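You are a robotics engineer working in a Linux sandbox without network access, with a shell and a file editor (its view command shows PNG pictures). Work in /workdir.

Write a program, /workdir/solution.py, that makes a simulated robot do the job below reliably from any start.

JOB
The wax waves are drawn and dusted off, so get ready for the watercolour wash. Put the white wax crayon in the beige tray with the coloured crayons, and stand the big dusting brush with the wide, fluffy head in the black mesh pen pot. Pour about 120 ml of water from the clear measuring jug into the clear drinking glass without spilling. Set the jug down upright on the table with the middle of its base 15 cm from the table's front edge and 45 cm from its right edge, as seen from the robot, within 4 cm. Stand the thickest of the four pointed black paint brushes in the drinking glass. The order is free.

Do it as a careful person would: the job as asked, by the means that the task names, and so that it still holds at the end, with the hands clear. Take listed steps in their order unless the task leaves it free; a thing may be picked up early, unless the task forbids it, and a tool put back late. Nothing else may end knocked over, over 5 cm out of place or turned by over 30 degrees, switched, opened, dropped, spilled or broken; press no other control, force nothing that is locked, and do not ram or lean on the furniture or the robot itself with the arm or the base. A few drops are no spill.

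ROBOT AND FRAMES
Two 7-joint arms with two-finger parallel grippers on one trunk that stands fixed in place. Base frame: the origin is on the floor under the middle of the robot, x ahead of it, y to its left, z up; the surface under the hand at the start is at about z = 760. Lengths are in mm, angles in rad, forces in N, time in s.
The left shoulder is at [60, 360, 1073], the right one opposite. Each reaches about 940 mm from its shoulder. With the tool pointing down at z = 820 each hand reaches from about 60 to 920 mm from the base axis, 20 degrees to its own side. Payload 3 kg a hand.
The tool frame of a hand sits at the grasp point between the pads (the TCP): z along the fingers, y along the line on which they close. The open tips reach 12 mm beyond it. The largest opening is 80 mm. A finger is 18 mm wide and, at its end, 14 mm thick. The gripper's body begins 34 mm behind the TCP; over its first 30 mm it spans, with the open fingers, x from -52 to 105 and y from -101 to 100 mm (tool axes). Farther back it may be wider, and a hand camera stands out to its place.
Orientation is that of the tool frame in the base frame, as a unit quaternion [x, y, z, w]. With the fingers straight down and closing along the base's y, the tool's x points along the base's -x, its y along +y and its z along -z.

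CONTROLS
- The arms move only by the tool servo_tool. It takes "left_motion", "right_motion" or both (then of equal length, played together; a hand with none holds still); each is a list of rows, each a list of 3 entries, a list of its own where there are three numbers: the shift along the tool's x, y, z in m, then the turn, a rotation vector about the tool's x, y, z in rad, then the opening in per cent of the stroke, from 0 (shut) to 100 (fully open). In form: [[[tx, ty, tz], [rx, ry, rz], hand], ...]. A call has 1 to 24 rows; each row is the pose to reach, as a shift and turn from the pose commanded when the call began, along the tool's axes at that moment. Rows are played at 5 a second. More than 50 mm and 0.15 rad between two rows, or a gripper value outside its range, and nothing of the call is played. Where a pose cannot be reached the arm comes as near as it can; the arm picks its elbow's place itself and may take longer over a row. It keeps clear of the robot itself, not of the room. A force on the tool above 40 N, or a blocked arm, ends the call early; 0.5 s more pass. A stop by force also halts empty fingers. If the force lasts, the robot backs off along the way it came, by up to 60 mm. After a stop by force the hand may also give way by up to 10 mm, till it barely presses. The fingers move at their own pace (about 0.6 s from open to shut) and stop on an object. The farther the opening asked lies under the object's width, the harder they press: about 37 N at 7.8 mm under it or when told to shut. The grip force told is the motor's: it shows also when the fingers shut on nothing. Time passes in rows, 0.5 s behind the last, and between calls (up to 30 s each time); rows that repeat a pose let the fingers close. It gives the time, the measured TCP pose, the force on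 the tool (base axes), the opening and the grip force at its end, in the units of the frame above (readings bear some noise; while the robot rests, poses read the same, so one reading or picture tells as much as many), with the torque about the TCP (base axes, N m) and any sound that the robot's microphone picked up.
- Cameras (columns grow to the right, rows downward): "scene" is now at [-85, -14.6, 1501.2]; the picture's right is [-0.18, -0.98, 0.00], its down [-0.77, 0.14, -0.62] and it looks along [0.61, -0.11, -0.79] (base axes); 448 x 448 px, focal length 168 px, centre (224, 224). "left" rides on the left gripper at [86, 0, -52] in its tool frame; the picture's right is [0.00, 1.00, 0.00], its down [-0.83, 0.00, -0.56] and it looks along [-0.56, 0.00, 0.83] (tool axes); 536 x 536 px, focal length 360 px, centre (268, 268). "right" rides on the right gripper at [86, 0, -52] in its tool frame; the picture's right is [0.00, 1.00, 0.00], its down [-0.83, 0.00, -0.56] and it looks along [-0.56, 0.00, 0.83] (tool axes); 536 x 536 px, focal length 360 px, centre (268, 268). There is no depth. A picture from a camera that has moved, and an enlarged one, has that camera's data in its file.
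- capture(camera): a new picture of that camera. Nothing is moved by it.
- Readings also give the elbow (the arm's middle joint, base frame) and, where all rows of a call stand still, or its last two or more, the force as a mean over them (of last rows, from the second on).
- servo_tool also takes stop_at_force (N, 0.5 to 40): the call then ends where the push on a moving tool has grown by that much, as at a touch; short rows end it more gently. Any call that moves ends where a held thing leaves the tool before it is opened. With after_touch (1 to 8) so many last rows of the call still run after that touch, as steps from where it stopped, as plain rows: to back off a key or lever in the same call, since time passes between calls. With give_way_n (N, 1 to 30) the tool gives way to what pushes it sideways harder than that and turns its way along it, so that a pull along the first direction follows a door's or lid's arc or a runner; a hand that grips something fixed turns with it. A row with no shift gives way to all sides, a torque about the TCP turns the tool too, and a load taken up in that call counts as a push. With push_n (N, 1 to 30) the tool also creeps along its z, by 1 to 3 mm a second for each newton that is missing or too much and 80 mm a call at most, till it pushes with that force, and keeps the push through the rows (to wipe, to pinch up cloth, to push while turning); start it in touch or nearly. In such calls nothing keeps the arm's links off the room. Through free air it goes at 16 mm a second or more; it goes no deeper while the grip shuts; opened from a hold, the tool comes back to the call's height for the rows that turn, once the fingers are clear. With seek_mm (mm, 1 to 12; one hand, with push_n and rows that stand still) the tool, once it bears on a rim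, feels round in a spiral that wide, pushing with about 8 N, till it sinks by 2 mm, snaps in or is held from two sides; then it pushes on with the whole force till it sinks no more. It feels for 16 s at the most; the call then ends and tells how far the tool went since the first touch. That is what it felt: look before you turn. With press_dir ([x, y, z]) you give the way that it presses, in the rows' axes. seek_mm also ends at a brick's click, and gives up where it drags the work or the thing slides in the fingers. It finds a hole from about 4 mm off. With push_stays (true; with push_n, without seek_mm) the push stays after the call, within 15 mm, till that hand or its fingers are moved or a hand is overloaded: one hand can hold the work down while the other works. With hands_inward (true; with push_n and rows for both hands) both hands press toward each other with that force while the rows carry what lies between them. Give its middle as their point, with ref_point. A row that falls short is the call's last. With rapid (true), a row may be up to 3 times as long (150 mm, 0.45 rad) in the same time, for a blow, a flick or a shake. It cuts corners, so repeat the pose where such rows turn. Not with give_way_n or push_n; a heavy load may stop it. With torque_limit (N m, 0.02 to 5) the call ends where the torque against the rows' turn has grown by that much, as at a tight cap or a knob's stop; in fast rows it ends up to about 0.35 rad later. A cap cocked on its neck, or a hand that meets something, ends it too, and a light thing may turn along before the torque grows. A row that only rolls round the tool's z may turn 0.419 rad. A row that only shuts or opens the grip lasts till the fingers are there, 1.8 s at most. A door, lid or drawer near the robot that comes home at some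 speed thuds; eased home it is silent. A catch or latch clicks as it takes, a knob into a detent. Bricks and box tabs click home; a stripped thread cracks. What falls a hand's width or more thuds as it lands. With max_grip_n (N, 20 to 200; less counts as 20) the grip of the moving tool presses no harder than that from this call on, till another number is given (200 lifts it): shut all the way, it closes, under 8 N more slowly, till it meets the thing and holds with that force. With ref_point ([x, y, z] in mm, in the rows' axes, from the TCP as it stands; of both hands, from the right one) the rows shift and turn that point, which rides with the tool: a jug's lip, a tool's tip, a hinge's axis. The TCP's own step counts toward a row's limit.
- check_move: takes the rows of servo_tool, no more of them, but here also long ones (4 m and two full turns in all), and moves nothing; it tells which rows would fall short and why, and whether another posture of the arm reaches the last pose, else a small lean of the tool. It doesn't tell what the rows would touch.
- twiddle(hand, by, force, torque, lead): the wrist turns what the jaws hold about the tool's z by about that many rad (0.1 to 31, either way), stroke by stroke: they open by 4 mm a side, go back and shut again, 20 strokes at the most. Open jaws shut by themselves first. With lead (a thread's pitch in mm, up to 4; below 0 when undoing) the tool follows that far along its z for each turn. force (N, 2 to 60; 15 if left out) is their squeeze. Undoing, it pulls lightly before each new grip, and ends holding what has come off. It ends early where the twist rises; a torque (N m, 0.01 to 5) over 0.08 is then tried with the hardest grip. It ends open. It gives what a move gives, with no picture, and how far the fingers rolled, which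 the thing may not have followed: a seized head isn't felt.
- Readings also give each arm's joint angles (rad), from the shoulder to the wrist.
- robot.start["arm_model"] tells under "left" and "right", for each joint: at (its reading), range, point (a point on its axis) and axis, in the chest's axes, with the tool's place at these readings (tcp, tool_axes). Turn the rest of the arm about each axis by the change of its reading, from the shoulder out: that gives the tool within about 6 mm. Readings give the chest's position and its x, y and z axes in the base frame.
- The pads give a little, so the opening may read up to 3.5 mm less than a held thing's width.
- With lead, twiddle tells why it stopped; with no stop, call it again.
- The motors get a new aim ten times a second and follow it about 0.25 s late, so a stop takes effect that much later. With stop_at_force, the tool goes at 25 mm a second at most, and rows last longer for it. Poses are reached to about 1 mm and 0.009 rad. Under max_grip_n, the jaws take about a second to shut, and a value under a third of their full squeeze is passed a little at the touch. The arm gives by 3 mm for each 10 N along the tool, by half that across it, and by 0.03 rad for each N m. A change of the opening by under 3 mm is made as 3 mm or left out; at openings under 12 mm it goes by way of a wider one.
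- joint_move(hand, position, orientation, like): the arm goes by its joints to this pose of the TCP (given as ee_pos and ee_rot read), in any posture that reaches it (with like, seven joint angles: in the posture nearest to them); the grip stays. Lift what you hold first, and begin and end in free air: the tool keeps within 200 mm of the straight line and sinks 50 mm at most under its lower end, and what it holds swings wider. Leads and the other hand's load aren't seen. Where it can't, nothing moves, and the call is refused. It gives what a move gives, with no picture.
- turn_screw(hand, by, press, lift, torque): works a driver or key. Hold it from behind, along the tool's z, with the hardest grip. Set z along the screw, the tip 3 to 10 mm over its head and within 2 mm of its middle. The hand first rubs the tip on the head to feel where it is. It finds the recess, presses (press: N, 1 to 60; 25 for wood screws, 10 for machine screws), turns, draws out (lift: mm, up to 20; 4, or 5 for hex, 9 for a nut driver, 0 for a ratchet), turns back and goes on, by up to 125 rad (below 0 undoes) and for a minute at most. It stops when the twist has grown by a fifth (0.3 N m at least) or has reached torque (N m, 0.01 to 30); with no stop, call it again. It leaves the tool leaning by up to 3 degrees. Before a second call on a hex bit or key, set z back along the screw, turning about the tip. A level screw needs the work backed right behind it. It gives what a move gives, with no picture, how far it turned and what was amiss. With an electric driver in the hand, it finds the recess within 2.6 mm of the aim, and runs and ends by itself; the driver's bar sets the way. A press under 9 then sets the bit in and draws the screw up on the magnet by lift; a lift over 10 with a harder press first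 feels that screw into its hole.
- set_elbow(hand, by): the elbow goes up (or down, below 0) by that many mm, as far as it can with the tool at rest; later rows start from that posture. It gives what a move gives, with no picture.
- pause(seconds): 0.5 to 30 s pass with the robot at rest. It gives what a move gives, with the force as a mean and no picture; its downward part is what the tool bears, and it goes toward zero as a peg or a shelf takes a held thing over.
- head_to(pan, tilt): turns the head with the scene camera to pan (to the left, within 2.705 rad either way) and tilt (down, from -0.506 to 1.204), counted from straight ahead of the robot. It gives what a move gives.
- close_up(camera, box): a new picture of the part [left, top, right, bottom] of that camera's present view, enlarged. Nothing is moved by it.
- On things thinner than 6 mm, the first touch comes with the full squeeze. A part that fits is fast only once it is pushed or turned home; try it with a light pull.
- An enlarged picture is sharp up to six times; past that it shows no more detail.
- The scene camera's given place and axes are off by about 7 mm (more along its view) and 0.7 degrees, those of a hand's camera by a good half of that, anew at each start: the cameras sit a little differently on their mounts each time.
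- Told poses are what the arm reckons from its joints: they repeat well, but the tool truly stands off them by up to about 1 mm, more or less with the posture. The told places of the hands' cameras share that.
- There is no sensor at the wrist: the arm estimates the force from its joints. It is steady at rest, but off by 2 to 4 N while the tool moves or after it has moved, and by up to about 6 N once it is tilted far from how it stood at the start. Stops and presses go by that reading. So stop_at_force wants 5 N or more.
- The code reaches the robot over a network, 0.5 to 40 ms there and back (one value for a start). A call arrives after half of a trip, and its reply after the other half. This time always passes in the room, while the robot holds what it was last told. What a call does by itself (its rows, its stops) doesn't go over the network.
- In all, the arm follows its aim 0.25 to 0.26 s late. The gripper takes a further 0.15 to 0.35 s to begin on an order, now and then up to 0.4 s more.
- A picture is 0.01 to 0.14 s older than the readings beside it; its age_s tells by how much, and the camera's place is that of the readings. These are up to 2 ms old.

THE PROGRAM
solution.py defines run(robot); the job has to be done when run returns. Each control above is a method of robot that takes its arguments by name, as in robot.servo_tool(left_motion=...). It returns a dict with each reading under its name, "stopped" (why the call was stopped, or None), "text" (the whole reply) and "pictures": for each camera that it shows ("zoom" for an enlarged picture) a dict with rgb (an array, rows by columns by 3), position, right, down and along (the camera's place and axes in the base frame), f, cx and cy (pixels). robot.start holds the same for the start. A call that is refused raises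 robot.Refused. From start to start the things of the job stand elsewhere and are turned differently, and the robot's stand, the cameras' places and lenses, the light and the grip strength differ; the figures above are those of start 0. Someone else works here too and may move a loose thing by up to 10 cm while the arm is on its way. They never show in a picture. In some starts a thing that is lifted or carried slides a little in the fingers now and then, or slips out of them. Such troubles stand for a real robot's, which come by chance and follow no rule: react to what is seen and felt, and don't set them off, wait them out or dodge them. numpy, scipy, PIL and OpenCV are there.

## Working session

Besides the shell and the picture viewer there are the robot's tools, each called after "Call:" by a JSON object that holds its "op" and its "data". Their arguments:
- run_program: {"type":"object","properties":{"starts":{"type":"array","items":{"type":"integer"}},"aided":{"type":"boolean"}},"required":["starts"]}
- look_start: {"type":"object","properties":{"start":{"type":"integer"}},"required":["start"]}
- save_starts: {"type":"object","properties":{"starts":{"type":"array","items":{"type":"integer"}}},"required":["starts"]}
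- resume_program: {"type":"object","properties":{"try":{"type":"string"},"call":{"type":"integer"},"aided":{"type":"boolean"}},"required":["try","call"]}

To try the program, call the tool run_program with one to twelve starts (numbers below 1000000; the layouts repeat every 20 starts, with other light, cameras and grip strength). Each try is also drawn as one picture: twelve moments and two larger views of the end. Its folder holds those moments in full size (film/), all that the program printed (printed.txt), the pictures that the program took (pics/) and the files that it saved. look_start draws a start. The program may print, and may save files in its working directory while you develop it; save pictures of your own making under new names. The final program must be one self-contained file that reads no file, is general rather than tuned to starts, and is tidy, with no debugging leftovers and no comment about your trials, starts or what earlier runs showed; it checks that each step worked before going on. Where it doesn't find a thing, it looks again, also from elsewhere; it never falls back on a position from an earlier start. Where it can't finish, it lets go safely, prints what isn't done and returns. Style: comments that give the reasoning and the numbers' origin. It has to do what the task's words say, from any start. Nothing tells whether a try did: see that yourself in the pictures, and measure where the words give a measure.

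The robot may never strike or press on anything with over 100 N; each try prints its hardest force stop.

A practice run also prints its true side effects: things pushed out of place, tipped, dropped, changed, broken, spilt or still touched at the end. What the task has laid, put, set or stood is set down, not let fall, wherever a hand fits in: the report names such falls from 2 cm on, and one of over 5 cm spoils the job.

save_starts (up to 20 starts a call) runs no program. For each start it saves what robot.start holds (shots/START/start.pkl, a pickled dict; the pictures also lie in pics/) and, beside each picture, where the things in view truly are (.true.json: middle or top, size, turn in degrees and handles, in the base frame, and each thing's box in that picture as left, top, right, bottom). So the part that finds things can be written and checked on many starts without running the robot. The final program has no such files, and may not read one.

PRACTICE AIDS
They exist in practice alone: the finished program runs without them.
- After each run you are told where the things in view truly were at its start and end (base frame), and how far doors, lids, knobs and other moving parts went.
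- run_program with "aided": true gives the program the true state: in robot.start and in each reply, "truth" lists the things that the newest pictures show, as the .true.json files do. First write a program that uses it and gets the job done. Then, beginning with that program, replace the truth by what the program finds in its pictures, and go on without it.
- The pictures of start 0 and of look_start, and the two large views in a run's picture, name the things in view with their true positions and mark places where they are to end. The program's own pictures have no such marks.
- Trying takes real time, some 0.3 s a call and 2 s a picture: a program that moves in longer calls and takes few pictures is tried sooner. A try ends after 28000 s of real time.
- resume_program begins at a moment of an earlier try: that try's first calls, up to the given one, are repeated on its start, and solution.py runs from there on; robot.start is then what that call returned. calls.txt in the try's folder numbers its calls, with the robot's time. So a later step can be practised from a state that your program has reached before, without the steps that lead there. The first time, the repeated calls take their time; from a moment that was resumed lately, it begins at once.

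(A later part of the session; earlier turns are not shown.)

View /tmp/m0.png

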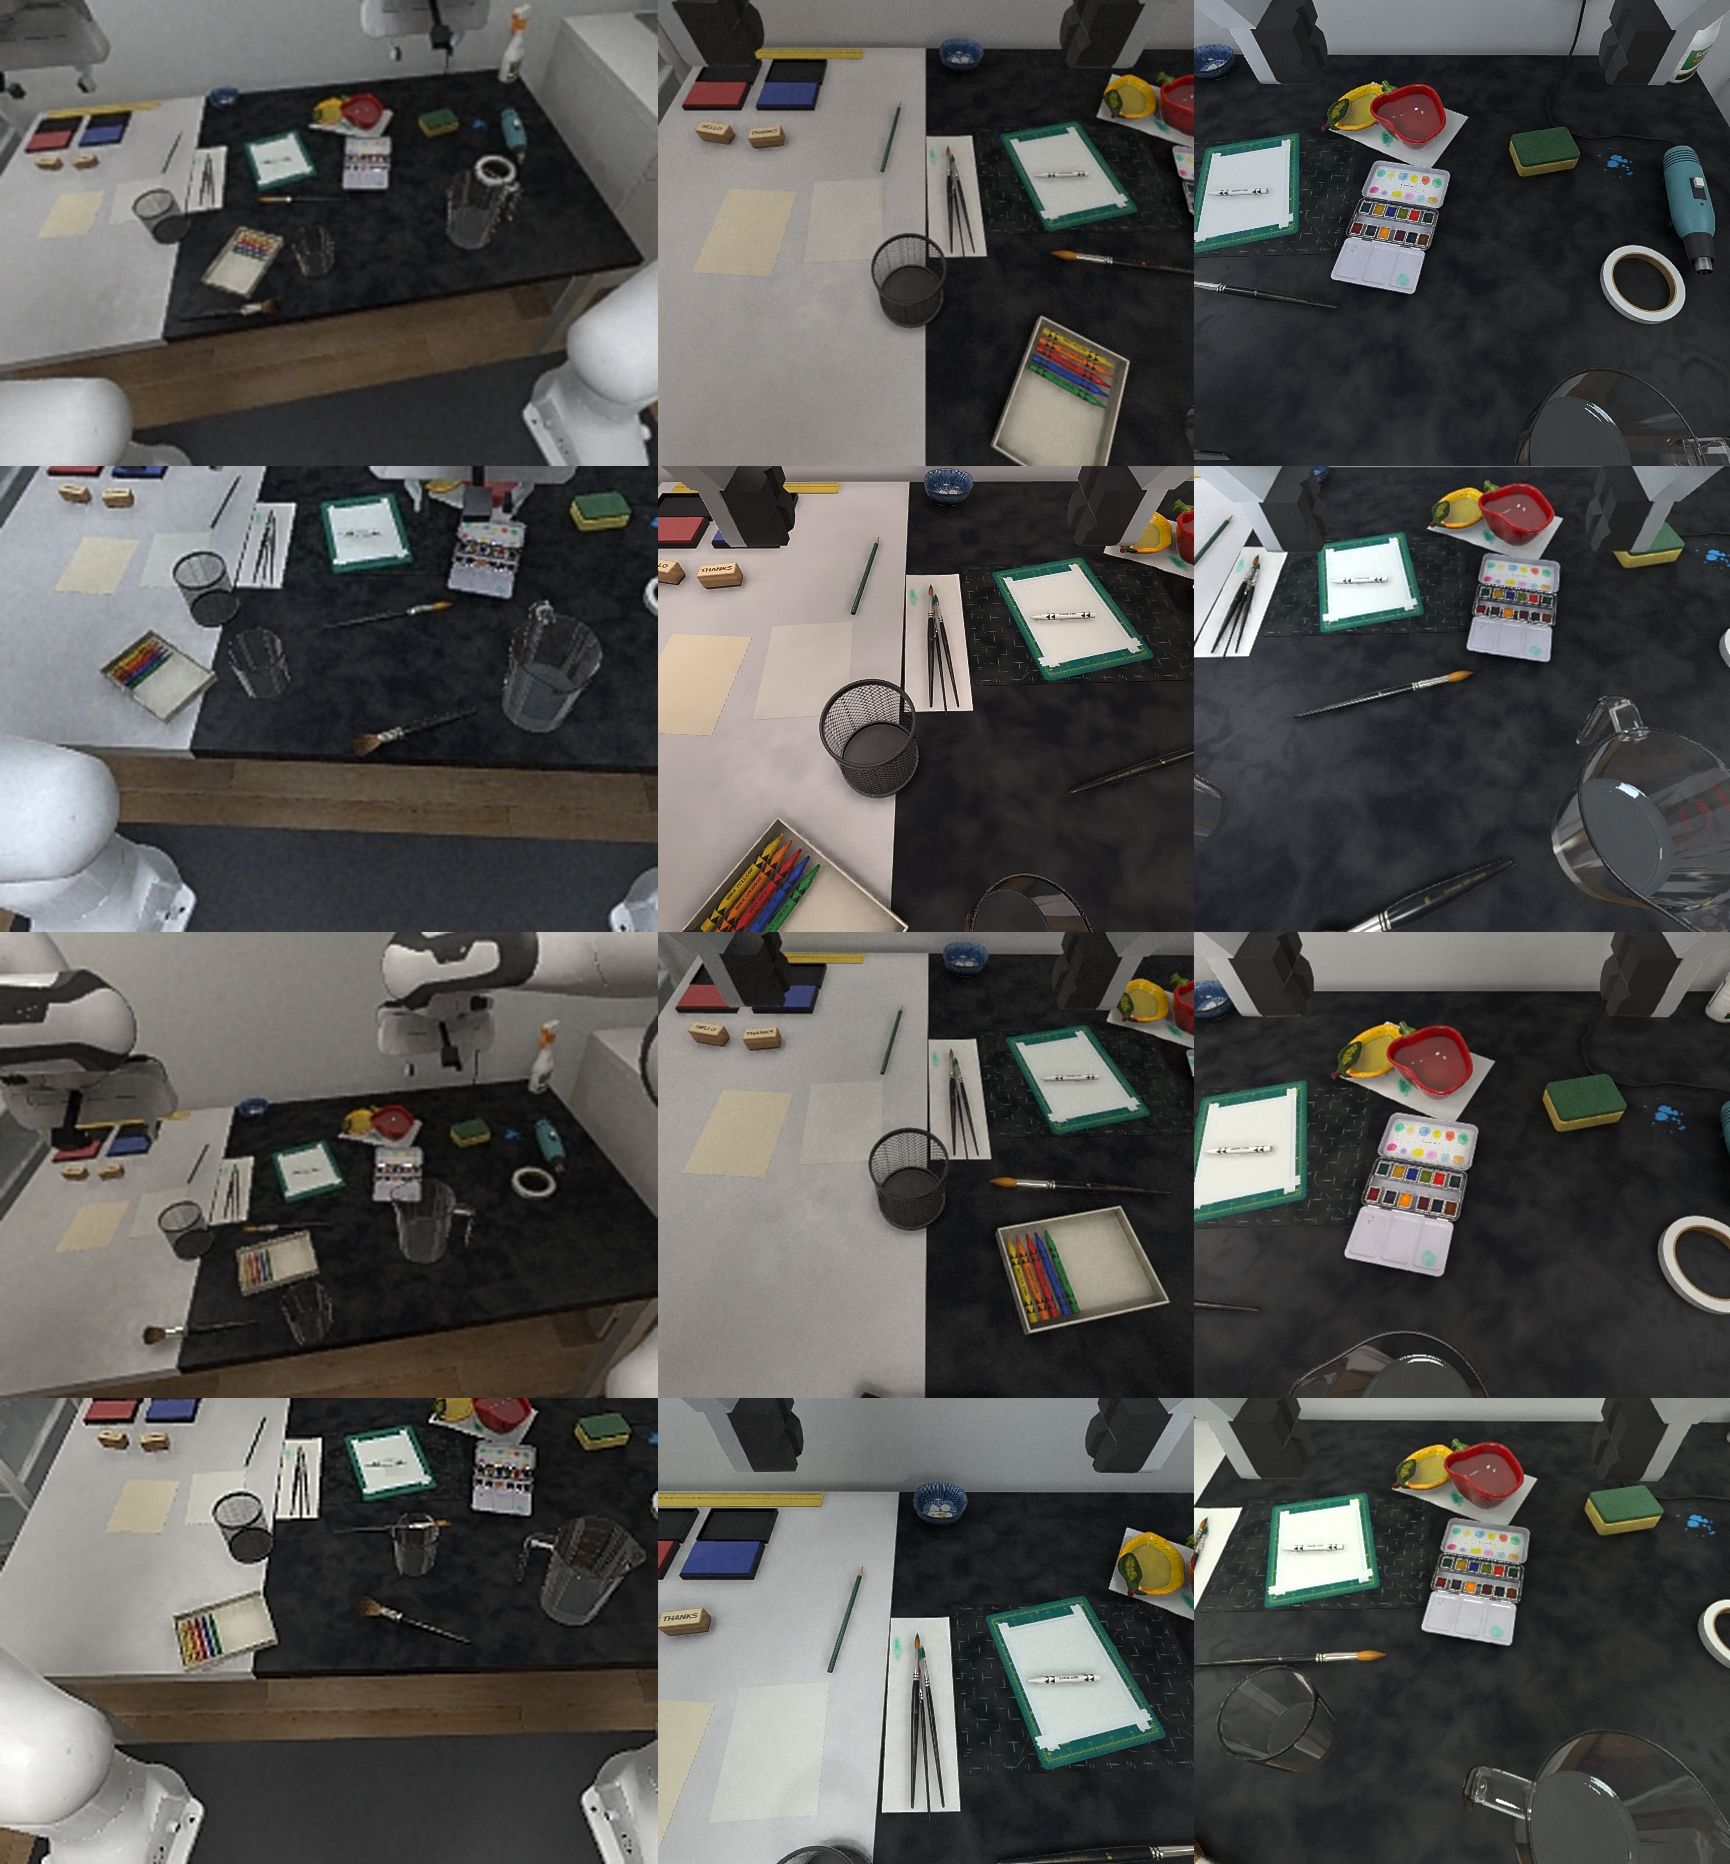

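View /tmp/m1.png

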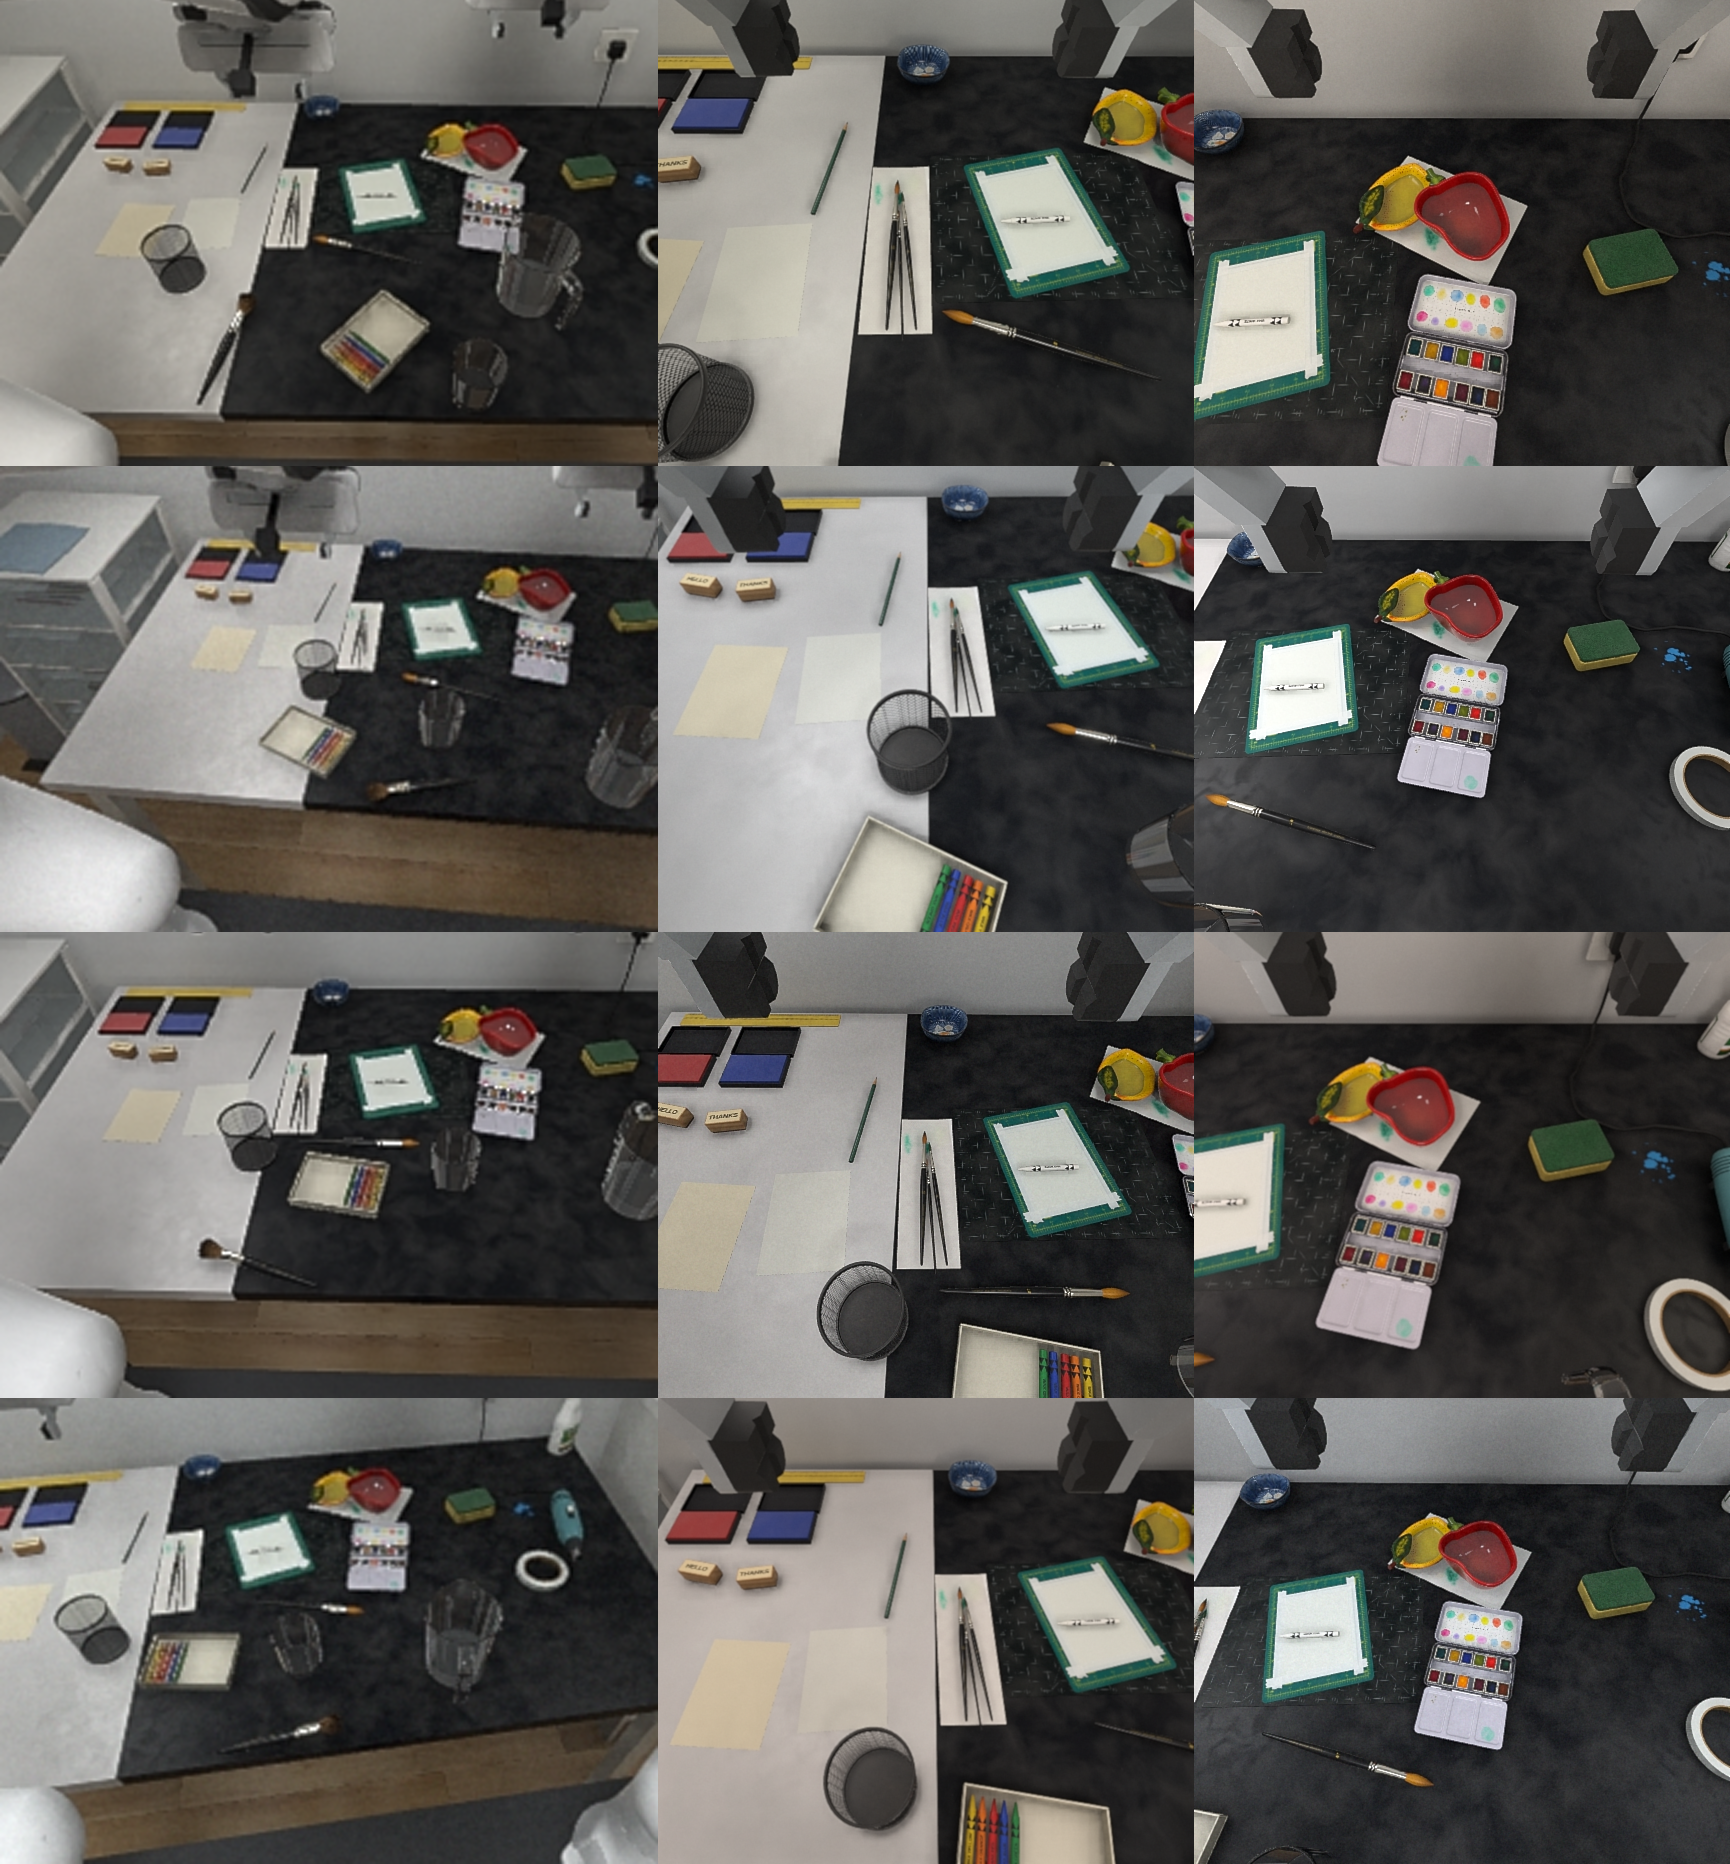

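```bash
cd /workdir && cat > /tmp/c.py <<'E'
import pickle,numpy as np,cv2,json
# rectified scene views
tiles=[]
for s in range(20):
    p=pickle.load(open(f'shots/{s}/start.pkl','rb'))['pictures']['scene']
    xs=np.arange(900,150,-3.);ys=np.arange(600,-850,-3.)
    X,Y=np.meshgrid(xs,ys,indexing='ij')
    P=np.stack([X,Y,0*X+760],-1)-p['position']
    z=P@p['along'];u=p['cx']+p['f']*(P@p['right'])/z-.5;v=p['cy']+p['f']*(P@p['down'])/z-.5
    im=cv2.remap(p['rgb'],u.astype('f'),v.astype('f'),cv2.INTER_CUBIC)
    im=(255*(im/255.)**0.7).astype('u1')
    cv2.putText(im,str(s),(5,20),0,0.7,(255,0,0),2)
    tiles.append(im)
cv2.imwrite('/tmp/r.png',np.vstack([np.hstack(tiles[i*4:i*4+4]) for i in range(5)])[:,:,::-1])
seen={}
for s in range(20):
    for c in ['scene','left','right']:
        for t in json.load(open(f'shots/{s}/pics/000_{c}.true.json'))['things']:
            k=(t['name'],'top' in t)
            if k not in seen and 'pan' not in t['name']:
                seen[k]=1;print(s,t)
E
python3 /tmp/c.py
```

```text
0 {'name': 'white wax crayon', 'centre': [786.0, 155.0, 768.0], 'size': [88.0, 8.0, 8.0], 'yaw': 93.0, 'tilt': 0, 'foot_top_z': [764.0, 772.0]}
0 {'name': 'crayon tray', 'top': [469.0, 221.0, 762.0], 'size': [142.0, 97.0], 'yaw': 151.0}
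0 {'name': 'soft dusting brush', 'centre': [346.0, 239.0, 770.0], 'size': [198.0, 31.0, 31.0], 'yaw': -92.0, 'tilt': 3, 'foot_top_z': [749.0, 792.0], 'box': [134, 251, 176, 261]}
0 {'name': 'pen pot', 'top': [590.0, 390.0, 764.0], 'size': [55.0, 55.0], 'yaw': -90.0}
0 {'name': 'measuring jug', 'centre': [465.0, -300.0, 832.0], 'size': [173.0, 120.0, 145.0], 'yaw': -87.0, 'tilt': 0, 'foot_top_z': [760.0, 905.0], 'handles': [[468.0, -380.0, 840.0]], 'box': [243, 198, 275, 231]}
0 {'name': 'brush glass', 'centre': [434.0, 66.0, 806.0], 'size': [80.0, 78.0, 92.0], 'yaw': -30.0, 'tilt': 0, 'foot_top_z': [760.0, 852.0], 'box': [179, 221, 197, 243]}
0 {'name': 'front of the craft table', 'top': [455.0, 100.0, 760.0], 'size': [1460.0, 240.0], 'yaw': -90.0}
0 {'name': 'thick paint brush', 'centre': [632.0, 86.0, 766.0], 'size': [225.0, 11.0, 11.0], 'yaw': 81.0, 'tilt': 0, 'foot_top_z': [759.0, 772.0], 'box': [167, 210, 204, 212]}
0 {'name': 'pen pot', 'centre': [590.0, 390.0, 809.0], 'size': [80.0, 80.0, 98.0], 'yaw': -90.0, 'tilt': 0, 'foot_top_z': [760.0, 858.0], 'box': [114, 206, 138, 229]}
0 {'name': 'mixing flap', 'centre': [668.0, -71.0, 771.0], 'handles': [[638.0, -66.0, 772.0]], 'moves': 'turns', 'axis': [-0.19, -0.98, 0.0], 'pivot': [698.0, -77.0, 773.0], 'now': 180.0, 'shut_open': [0.0, 180.0], 'box': [201, 199, 219, 206]}
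1 {'name': 'crayon tray', 'centre': [394.0, 397.0, 769.0], 'size': [150.0, 105.0, 18.0], 'yaw': -124.0, 'tilt': 0, 'foot_top_z': [760.0, 778.0], 'box': [101, 196, 149, 235]}
1 {'name': 'green wax crayon', 'centre': [404.0, 412.0, 766.0], 'size': [88.0, 8.0, 8.0], 'yaw': -34.0, 'tilt': 0, 'foot_top_z': [762.0, 770.0], 'box': [112, 205, 131, 221]}
1 {'name': 'blue wax crayon', 'centre': [410.0, 421.0, 766.0], 'size': [88.0, 8.0, 8.0], 'yaw': -33.0, 'tilt': 0, 'foot_top_z': [762.0, 770.0], 'box': [111, 204, 129, 219]}
1 {'name': 'red wax crayon', 'centre': [417.0, 431.0, 766.0], 'size': [88.0, 8.0, 8.0], 'yaw': -34.0, 'tilt': 0, 'foot_top_z': [762.0, 770.0], 'box': [108, 203, 127, 218]}
1 {'name': 'orange wax crayon', 'centre': [423.0, 441.0, 766.0], 'size': [88.0, 8.0, 8.0], 'yaw': -33.0, 'tilt': 0, 'foot_top_z': [762.0, 770.0], 'box': [107, 201, 125, 216]}
1 {'name': 'yellow wax crayon', 'centre': [430.0, 450.0, 766.0], 'size': [88.0, 8.0, 8.0], 'yaw': -34.0, 'tilt': 0, 'foot_top_z': [762.0, 770.0], 'box': [105, 200, 123, 215]}
1 {'name': 'fine paint brush', 'centre': [672.0, 274.0, 763.0], 'size': [162.0, 4.0, 4.0], 'yaw': 4.0, 'tilt': 0, 'foot_top_z': [760.0, 766.0]}
3 {'name': 'thin paint brush', 'centre': [692.0, 165.0, 764.0], 'size': [182.0, 6.0, 6.0], 'yaw': 7.0, 'tilt': 0, 'foot_top_z': [760.0, 768.0], 'box': [184, 151, 187, 177]}
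3 {'name': 'medium paint brush', 'centre': [701.0, 184.0, 765.0], 'size': [200.0, 9.0, 9.0], 'yaw': 0.0, 'tilt': 1, 'foot_top_z': [760.0, 770.0], 'box': [179, 149, 184, 177]}
3 {'name': 'narrow brush towel', 'centre': [711.0, 178.0, 760.0], 'corners': [[827.0, 141.0, 762.0], [825.0, 220.0, 761.0], [596.0, 216.0, 760.0], [598.0, 136.0, 760.0]], 'top_z': 762.0, 'own_corners': [[596.0, 216.0, 760.0], [598.0, 136.0, 760.0], [827.0, 141.0, 762.0], [825.0, 220.0, 761.0]], 'lies_open': 1.0, 'box': [173, 145, 192, 178]}
4 {'name': 'left-edge tape strip', 'centre': [686.0, 99.0, 764.0], 'size': [165.0, 13.0, 0.0], 'yaw': -166.0, 'tilt': 0, 'foot_top_z': [764.0, 764.0], 'box': [202, 199, 210, 221]}
12 {'name': 'brush glass', 'top': [449.0, 116.0, 772.0], 'size': [49.0, 49.0], 'yaw': -101.0}
```

View /tmp/r.png

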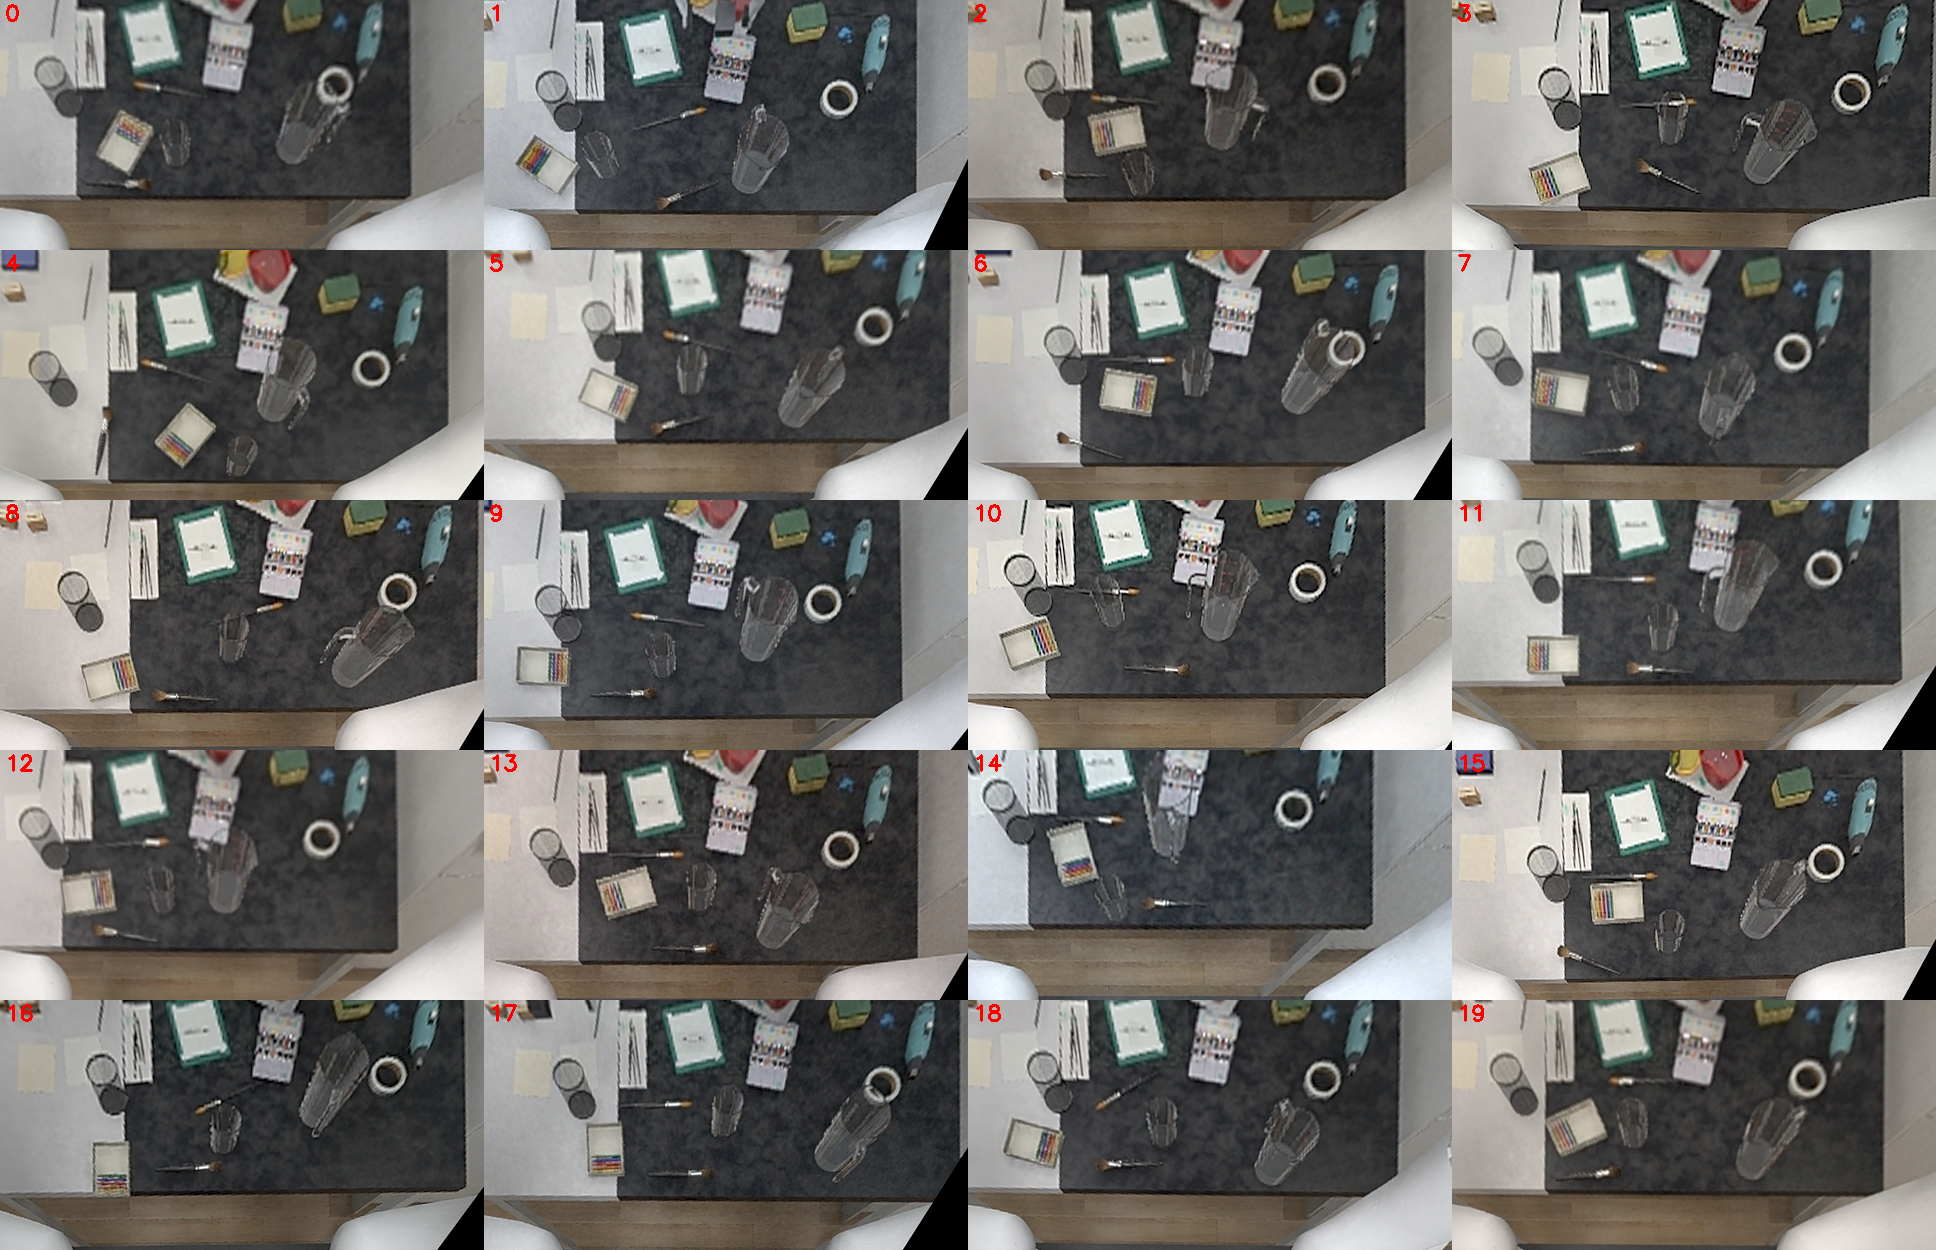

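```bash
mkdir -p /workdir/dev && cd /workdir && cat > dev/lib0.py <<'E'
import numpy as np, cv2, pickle, os, time
from scipy.spatial.transform import Rotation as Rot
CAM_AT=np.array([86.,0,-52])
CAM_AX=np.array([[0,1,0],[-.8275,0,-.5615],[-.5615,0,.8275]]).T  # columns right, down, along in tool
def unit(v):
    v=np.asarray(v,float); return v/np.linalg.norm(v)
def rot(axis,a): return Rot.from_rotvec(unit(axis)*a).as_matrix()
Z=np.array([0,0,1.])
def hd(a): return np.array([np.cos(a),np.sin(a),0])
def down(xaz,lean=0.):
    """tool x toward azimuth xaz; lean>0: fingers point toward +x side (hand leans to -x side)"""
    x=hd(xaz); z=-Z; y=np.cross(z,x)
    return np.column_stack([x,y,z])@rot([0,1,0],lean)
def cam_pose(target,dist,az,el):
    """camera at azimuth az / elevation el from the target, hand above the camera's line"""
    al=-(hd(az)*np.cos(el)+Z*np.sin(el)); right=np.cross(hd(az),Z); dn=np.cross(al,right)
    R=np.column_stack([right,dn,al])@CAM_AX.T
    U,_,V=np.linalg.svd(R);R=U@V
    return np.asarray(target,float)-al*dist-R@CAM_AT,R
class Bot:
    def __init__(s,robot):
        s.r=robot; s.s=robot.start; s.grip={'left':100,'right':100}; s.truth={}; s.note(robot.start); s.n=0
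    def note(s,rep):
        if 'left_ee_pos' in rep: s.s=rep
        tr=rep.get('truth') or []
        if isinstance(tr,dict): tr=tr.get('things',[])
        for t in tr:
            if 'centre' in t or t['name'] not in s.truth or 'centre' not in s.truth[t['name']]: s.truth[t['name']]=t
        return rep
    def pose(s,h): return np.array(s.s[h+'_ee_pos']),Rot.from_quat(s.s[h+'_ee_rot']).as_matrix()
    def move(s,h,p=None,R=None,grip=None,step=40,turn=.12,hold=0,**kw):
        p0,R0=s.pose(h)
        p=p0 if p is None else np.asarray(p,float); R=R0 if R is None else R
        if grip is not None: s.grip[h]=grip
        rv=Rot.from_matrix(R0.T@R).as_rotvec()
        n=max(1,int(np.ceil(max(np.linalg.norm(p-p0)/step,np.linalg.norm(rv)/turn))))
        poses=[(p0+(p-p0)*k/n,R0@Rot.from_rotvec(rv*k/n).as_matrix()) for k in range(1,n+1)]
        return s.play(h,poses+[poses[-1]]*hold,**kw)
    def play(s,h,poses,**kw):
        p0,R0=s.pose(h)
        for i in range(0,len(poses),24):
            rows=[[(R0.T@(p-p0)/1000).tolist(),Rot.from_matrix(R0.T@R).as_rotvec().tolist(),s.grip[h]] for p,R in poses[i:i+24]]
            rep=s.note(s.r.servo_tool(**{h+'_motion':rows},**kw))
            if rep['stopped']: print('STOP',rep['stopped']); return rep
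            p0,R0=poses[min(i+23,len(poses)-1)]
        p,R=s.pose(h)
        e=np.linalg.norm(p-p0),np.linalg.norm(Rot.from_matrix(R0.T@R).as_rotvec())
        if e[0]>3 or e[1]>.03: print('SHORT',h,e,rep['text'][:300])
        return rep
    def jmove(s,h,p,R,like=None):
        kw={} if like is None else {'like':list(map(float,like))}
        try: return s.note(s.r.joint_move(hand=h,position=list(map(float,p)),orientation=Rot.from_matrix(R).as_quat().tolist(),**kw))
        except s.r.Refused as e: print('REFUSED',e)
    def snap(s,cam,name,box=None):
        rep=s.note(s.r.capture(camera=cam) if box is None else s.r.close_up(camera=cam,box=box))
        pic=rep['pictures'][cam if box is None else 'zoom']
        d=dict(pic); d['truth']=dict(s.truth); d['state']={k:v for k,v in s.s.items() if k not in('pictures','truth','text','arm_model')}
        pickle.dump(d,open(f'{s.n:02d}_{name}.pkl','wb')); s.n+=1
        return rep
E
cat > dev/e1.py <<'E'
def run(robot):
    b=Bot(robot)
    print(os.getcwd(), os.listdir('.'), os.path.exists('/workdir/dev'), os.cpu_count())
    print(type(robot.start.get('truth')))
    j=b.truth['measuring jug']; g=b.truth['brush glass']
    print(j,g)
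    c=np.array(j['centre']); gc=np.array(g['centre'])
    D=np.radians
    rep=b.move('right',*cam_pose(c,330,D(180),D(90)))
    print(rep.keys(), rep['pictures'].keys()); print(rep['text'])
    rep=b.snap('right','jugtop'); print(rep.keys()); print(rep['text'])
    rep=b.snap('right','jugtopz',[118,118,418,418]); print(rep['text'], rep['pictures']['zoom']['rgb'].shape)
    b.move('right',*cam_pose(c,230,D(180),D(50))); b.snap('right','jug50')
    b.move('left',*cam_pose(gc,250,D(180),D(90))); b.snap('left','glasstop')
    b.move('left',*cam_pose(gc,190,D(170),D(50))); b.snap('left','glass50')
    b.move('left',[450,250,1150],down(np.pi))
    # side view of the jug with the camera above the hand's line
    def side(target,dist,az,el):
        al=-(hd(az)*np.cos(el)+Z*np.sin(el)); right=-np.cross(hd(az),Z); dn=np.cross(al,right)
        R=np.column_stack([right,dn,al])@CAM_AX.T
        U,_,V=np.linalg.svd(R);R=U@V
        return np.asarray(target,float)-al*dist-R@CAM_AT,R
    p,R=cam_pose(c,230,D(3),D(12))
    b.move('right',b.pose('right')[0]+[0,0,120])
    rep=b.jmove('right',p+[0,0,150],R)
    if rep: print(rep['text']); b.move('right',p,R); b.snap('right','jugside'); b.move('right',p+[0,0,200],R)
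    b.jmove('right',[500,-150,1050],down(np.pi))
    b.move('left',*cam_pose([490,-150,1100],330,D(90),D(5))); b.snap('left','handside')
    b.move('right',[500,-150,1050],down(np.pi/2)); b.snap('left','handfront')
    b.move('right',grip=0,hold=4); b.snap('left','handshut'); b.snap('right','own')
    print(b.s['text'])
    rep=robot.check_move(left_motion=[[[0,0,0.9],[0,0,0],100]]); print(rep)
    b.snap('scene','scenez',[100,170,300,290])
E
cat dev/lib0.py dev/e1.py > solution.py
```

```text
(no output)
```

Call:
{"op": "run_program", "data": {"starts": [0], "aided": true}}

```text
start 0: the program ran to its end; ended at 34 s after 25 calls; force stops 0; side effects: none; picture: runs/002_start0/film.png
truly, at the start (base frame, mm): white wax crayon middle [786.0, 155.0, 768.0], turned 93.0 degrees; crayon tray top [469.0, 221.0, 762.0], turned 151.0 degrees; soft dusting brush middle [346.0, 239.0, 770.0], turned -92.0 degrees; pen pot top [590.0, 390.0, 764.0], turned -90.0 degrees; measuring jug middle [465.0, -300.0, 832.0], turned -87.0 degrees; brush glass middle [434.0, 66.0, 806.0], turned -30.0 degrees; front of the craft table top [455.0, 100.0, 760.0], turned -90.0 degrees; thick paint brush middle [632.0, 86.0, 766.0], turned 81.0 degrees; pen pot middle [590.0, 390.0, 809.0], turned -90.0 degrees; mixing flap middle [668.0, -71.0, 771.0], turned to 180.0 degrees (shut 0.0, open 180.0); brown paint pan middle [705.0, -127.0, 766.0], turned -101.0 degrees; dark indigo paint pan middle [708.0, -111.0, 766.0], turned -101.0 degrees; pink paint pan middle [711.0, -95.0, 766.0], turned -101.0 degrees; dark green paint pan middle [740.0, -132.0, 766.0], turned -101.0 degrees; orange pan of yellow paint middle [715.0, -73.0, 766.0], turned -101.0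 degrees; red paint pan middle [743.0, -112.0, 766.0], turned -101.0 degrees
truly, at the end (base frame, mm): white wax crayon middle [786.0, 155.0, 768.0], turned 93.0 degrees; crayon tray top [469.0, 221.0, 762.0], turned 151.0 degrees; soft dusting brush middle [346.0, 239.0, 770.0], turned -92.0 degrees; pen pot top [590.0, 390.0, 764.0], turned -90.0 degrees; measuring jug middle [465.0, -300.0, 832.0], turned -87.0 degrees; brush glass middle [490.0, 5.0, 806.0], turned -28.0 degrees; front of the craft table top [455.0, 100.0, 760.0], turned -90.0 degrees; thick paint brush middle [632.0, 86.0, 766.0], turned 81.0 degrees; mixing flap middle [668.0, -71.0, 771.0], turned to 180.0 degrees (shut 0.0, open 180.0); brown paint pan middle [705.0, -127.0, 766.0], turned -101.0 degrees; dark indigo paint pan middle [708.0, -111.0, 766.0], turned -101.0 degrees; pink paint pan middle [711.0, -95.0, 766.0], turned -101.0 degrees; orange pan of yellow paint middle [715.0, -73.0, 766.0], turned -101.0 degrees; dark green paint pan middle [740.0, -132.0, 766.0], turned -101.0 degrees; watercolour tin middle [731.0, -83.0, 766.0], turned -101.0 degrees; roll of paper tape middle [645.0, -410.0, 766.0], turned -90.0 degrees
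truly, parts that move: mixing flap turns from 0 (shut) to 180 (open) degrees: 180 at the start, 180 to 180 on the way, 180 at the end; heat tool switch slides from 0 (shut) to 12 (open) mm: 0 at the start, 0 to 0 on the way, 0 at the end; watercolour tin lid turns from 0 (shut) to 180 (open) degrees: 180 at the start, 180 to 180 on the way, 180 at the end
d meet the other arm; short by 624.0 mm and 0.0 rad; no clear posture reaches the last pose from here)', 'truth': [{'name': 'crayon tray', 'top': [469.0, 221.0, 762.0], 'size': [142.0, 97.0], 'yaw': 151.0}, {'name': 'soft dusting brush', 'centre': [346.0, 239.0, 770.0], 'size': [198.0, 31.0, 31.0], 'yaw': -92.0, 'tilt': 3, 'foot_top_z': [749.0, 792.0]}, {'name': 'pen pot', 'top': [590.0, 390.0, 764.0], 'size': [55.0, 55.0], 'yaw': -90.0}, {'name': 'measuring jug', 'centre': [465.0, -300.0, 832.0], 'size': [173.0, 120.0, 145.0], 'yaw': -87.0, 'tilt': 0, 'foot_top_z': [760.0, 905.0], 'handles': [[468.0, -380.0, 840.0]]}, {'name': 'brush glass', 'centre': [490.0, 5.0, 806.0], 'size': [80.0, 78.0, 92.0], 'yaw': -28.0, 'tilt': 0, 'foot_top_z': [760.0, 852.0]}, {'name': 'thick paint brush', 'centre': [632.0, 86.0, 766.0], 'size': [225.0, 11.0, 11.0], 'yaw': 81.0, 'tilt': 0, 'foot_top_z': [759.0, 772.0]}, {'name': 'brush glass', 'top': [490.0, 5.0, 772.0], 'size': [49.0, 49.0], 'yaw': -28.0}, {'name': 'mixing flap', 'centre': [668.0, -71.0, 771.0], 'handles': [[638.0, -66.0, 772.0]], 'moves': 'turns', 'axis': [-0.19, -0.98, 0.0], 'pivot': [698.0, -77.0, 773.0], 'now': 180.0, 'shut_open': [0.0, 180.0]}, {'name': 'brown paint pan', 'centre': [705.0, -127.0, 766.0], 'size': [15.0, 19.0, 9.0], 'yaw': -101.0, 'tilt': 0, 'foot_top_z': [762.0, 771.0]}, {'name': 'dark indigo paint pan', 'centre': [708.0, -111.0, 766.0], 'size': [15.0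, 19.0, 9.0], 'yaw': -101.0, 'tilt': 0, 'foot_top_z': [762.0, 771.0]}, {'name': 'pink paint pan', 'centre': [711.0, -95.0, 766.0], 'size': [15.0, 19.0, 9.0], 'yaw': -101.0, 'tilt': 0, 'foot_top_z': [762.0, 771.0]}, {'name': 'orange pan of yellow paint', 'centre': [715.0, -73.0, 766.0], 'size': [15.0, 19.0, 9.0], 'yaw': -101.0, 'tilt': 0, 'foot_top_z': [762.0, 771.0]}, {'name': 'dark green paint pan', 'centre': [740.0, -132.0, 766.0], 'size': [15.0, 19.0, 9.0], 'yaw': -101.0, 'tilt': 0, 'foot_top_z': [762.0, 771.0]}, {'name': 'watercolour tin', 'centre': [731.0, -83.0, 766.0], 'size': [119.0, 66.0, 13.0], 'yaw': -101.0, 'tilt': 0, 'foot_top_z': [760.0, 773.0]}, {'name': 'roll of paper tape', 'centre': [645.0, -410.0, 766.0], 'size': [100.0, 100.0, 13.0], 'yaw': -90.0, 'tilt': 0, 'foot_top_z': [760.0, 773.0]}, {'name': 'watercolour tin lid', 'centre': [799.0, -97.0, 764.0], 'handles': [[834.0, -103.0, 771.0]], 'moves': 'turns', 'axis': [0.19, 0.98, 0.0], 'pivot': [765.0, -90.0, 773.0], 'now': 180.0, 'shut_open': [0.0, 180.0]}], 'pictures': {}}
```

```bash
cd /workdir; ls runs/002_start0 runs/002_start0/pics | grep -v json | tr '\n' ' '; cut -c1-700 runs/002_start0/printed.txt | grep -v -E '^(left|right)_|^chest|^head'; cut -c1-160 runs/002_start0/calls.txt
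```

```text
runs/002_start0: 00_jugtop.pkl 01_jugtopz.pkl 02_jug50.pkl 03_glasstop.pkl 04_glass50.pkl 05_jugside.pkl 06_handside.pkl 07_handfront.pkl 08_handshut.pkl 09_own.pkl 10_scenez.pkl calls.txt film film.png pics printed.txt solution.py  runs/002_start0/pics: 000_left.png 000_right.png 000_scene.png 002_right.png 003_zoom.png 005_right.png 008_left.png 010_left.png 017_right.png 022_left.png 025_left.png 027_left.png 028_right.png 030_zoom.png /workdir/runs/002_start0 ['.link', 'solution.py', 'printed.txt', 'pics'] True 2
<class 'list'>
{'name': 'measuring jug', 'centre': [465.0, -300.0, 832.0], 'size': [173.0, 120.0, 145.0], 'yaw': -87.0, 'tilt': 0, 'foot_top_z': [760.0, 905.0], 'handles': [[468.0, -380.0, 840.0]]} {'name': 'brush glass', 'centre': [434.0, 66.0, 806.0], 'size': [80.0, 78.0, 92.0], 'yaw': -30.0, 'tilt': 0, 'foot_top_z': [760.0, 852.0]}
dict_keys(['stopped', 'text', 't', 'left_ee_pos', 'left_ee_rot', 'left_ft_force', 'left_wrist_torque', 'left_opening', 'left_finger_force', 'left_joint angles', 'left_elbow', 'right_ee_pos', 'right_ee_rot', 'right_ft_force', 'right_wrist_torque', 'right_opening', 'right_finger_force', 'right_joint angles', 'right_elbow', "right joints allow a turn about the tool's z of", 'chest position', 'chest axes', 'head pan, tilt', 'truth', 'pictures']) dict_keys([])
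t: 1.6
right joints allow a turn about the tool's z of: [1.92, -3.665]
dict_keys(['stopped', 'text', 'taken', 'truth', 'pictures'])
taken
1.79 times; it has an f, cx and cy of its own (536, 536, 3)
t: 16.8
t: 34.0
right joints allow a turn about the tool's z of: [0.873, -5.585]
{'stopped': None, 'text': 'left hand would fall short: row 1 (row 1: the arm would meet the other arm; short by 624.0 mm and 0.0 rad; no clear posture reaches the last pose from here)', 'left hand would fall short': 'row 1 (row 1: the arm would meet the other arm; short by 624.0 mm and 0.0 rad; no clear posture reaches the last pose from here)', 'truth': [{'name': 'crayon tray', 'top': [469.0, 221.0, 762.0], 'size': [142.0, 97.0], 'yaw': 151.0}, {'name': 'soft dusting brush', 'centre': [346.0, 239.0, 770.0], 'size': [198.0, 31.0, 31.0], 'yaw': -92.0, 'tilt': 3, 'foot_top_z': [749.0, 792.0]}, {'name': 'pen pot', 'top': [590.0, 390.0, 764.0], 'size': [55.0, 55.0], 'yaw': -90.0}, {'name': 'meas
1 1.6 s servo_tool
2 1.6 s capture
3 1.6 s close_up
4 3.5 s servo_tool
5 3.5 s capture
6 6.8 s servo_tool
7 6.8 s capture
8 8.6 s servo_tool
9 8.6 s capture
10 10.7 s servo_tool
11 12.1 s servo_tool
12 16.8 s joint_move
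13 18.1 s servo_tool
14 18.1 s capture
15 19.9 s servo_tool
16 24.3 s joint_move
17 28.0 s servo_tool
18 28.0 s capture
19 31.4 s servo_tool
20 31.4 s capture
21 34.0 s servo_tool
22 34.0 s capture
23 34.0 s capture
24 34.0 s check_move
25 34.1 s close_up
```

View /workdir/runs/002_start0/film.png

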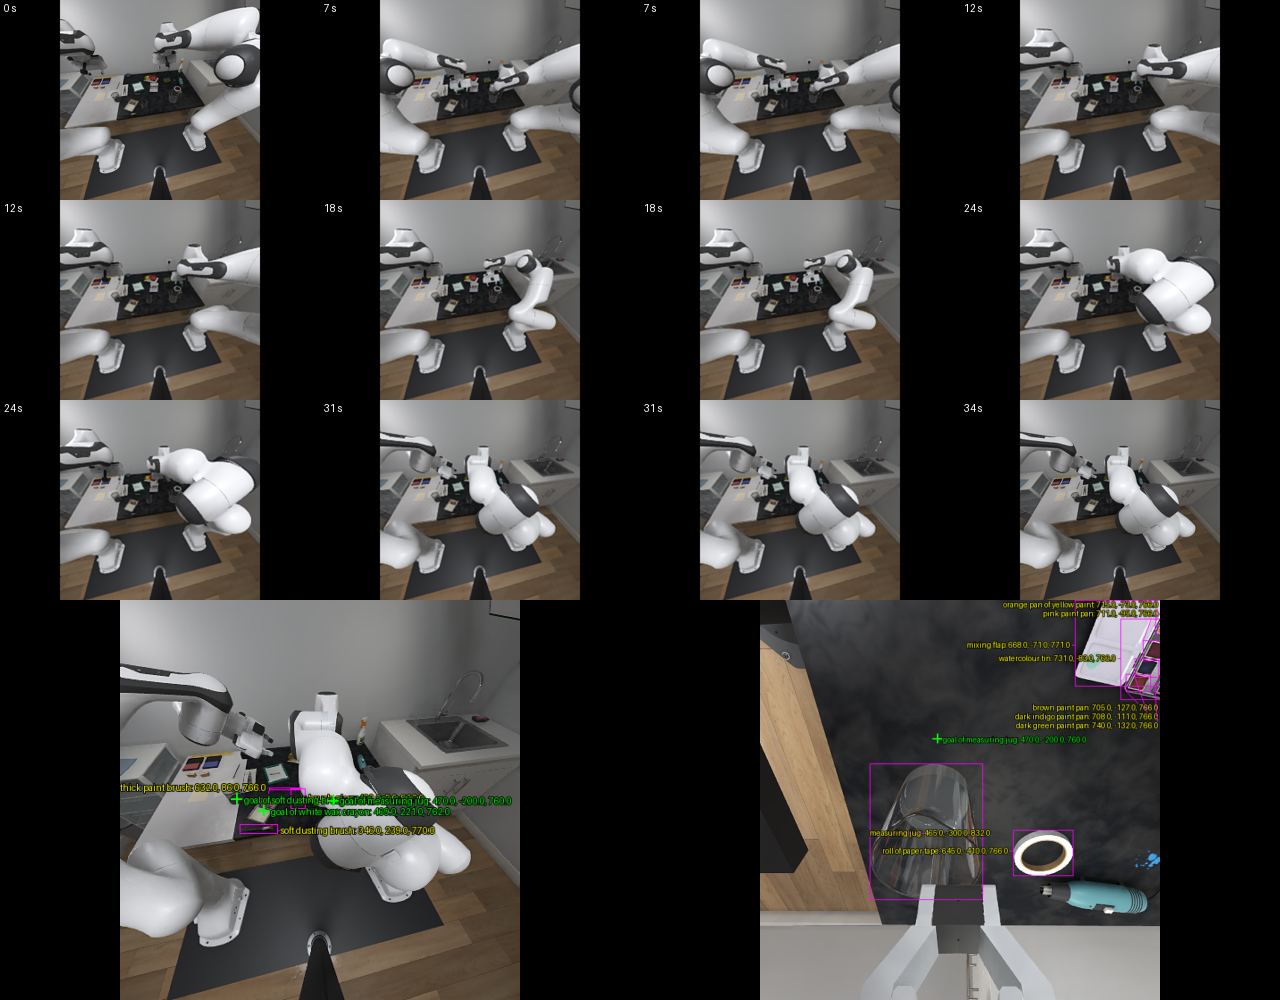

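```bash
cd /workdir && cat > dev/mont.py <<'E'
import sys,cv2,numpy as np,pickle,glob
def load(f):
    if f.endswith('.pkl'): return pickle.load(open(f,'rb'))['rgb'][:,:,::-1].copy()
    return cv2.imread(f)
def mont(ims,cols,size=None,out='/tmp/m.png',labels=None):
    h,w=ims[0].shape[:2] if size is None else (size,size)
    ims=[cv2.resize(i,(w,h),interpolation=cv2.INTER_AREA if i.shape[0]>h else cv2.INTER_CUBIC) for i in ims]
    if labels:
        for i,l in zip(ims,labels): cv2.putText(i,l,(3,14),0,.45,(0,255,255),1)
    while len(ims)%cols: ims.append(ims[0]*0)
    cv2.imwrite(out,np.vstack([np.hstack(ims[i:i+cols]) for i in range(0,len(ims),cols)]))
if __name__=='__main__':
    cols=int(sys.argv[1]);size=int(sys.argv[2]);fs=sys.argv[3:]
    flip=size<0
    mont([load(f)[::-1,::-1].copy() if flip else load(f) for f in fs],cols,abs(size),labels=[f.split('start')[-1][-28:] for f in fs])
E
python3 dev/mont.py 3 -536 runs/002_start0/0[1-9]*.pkl
```

```text
(no output)
```

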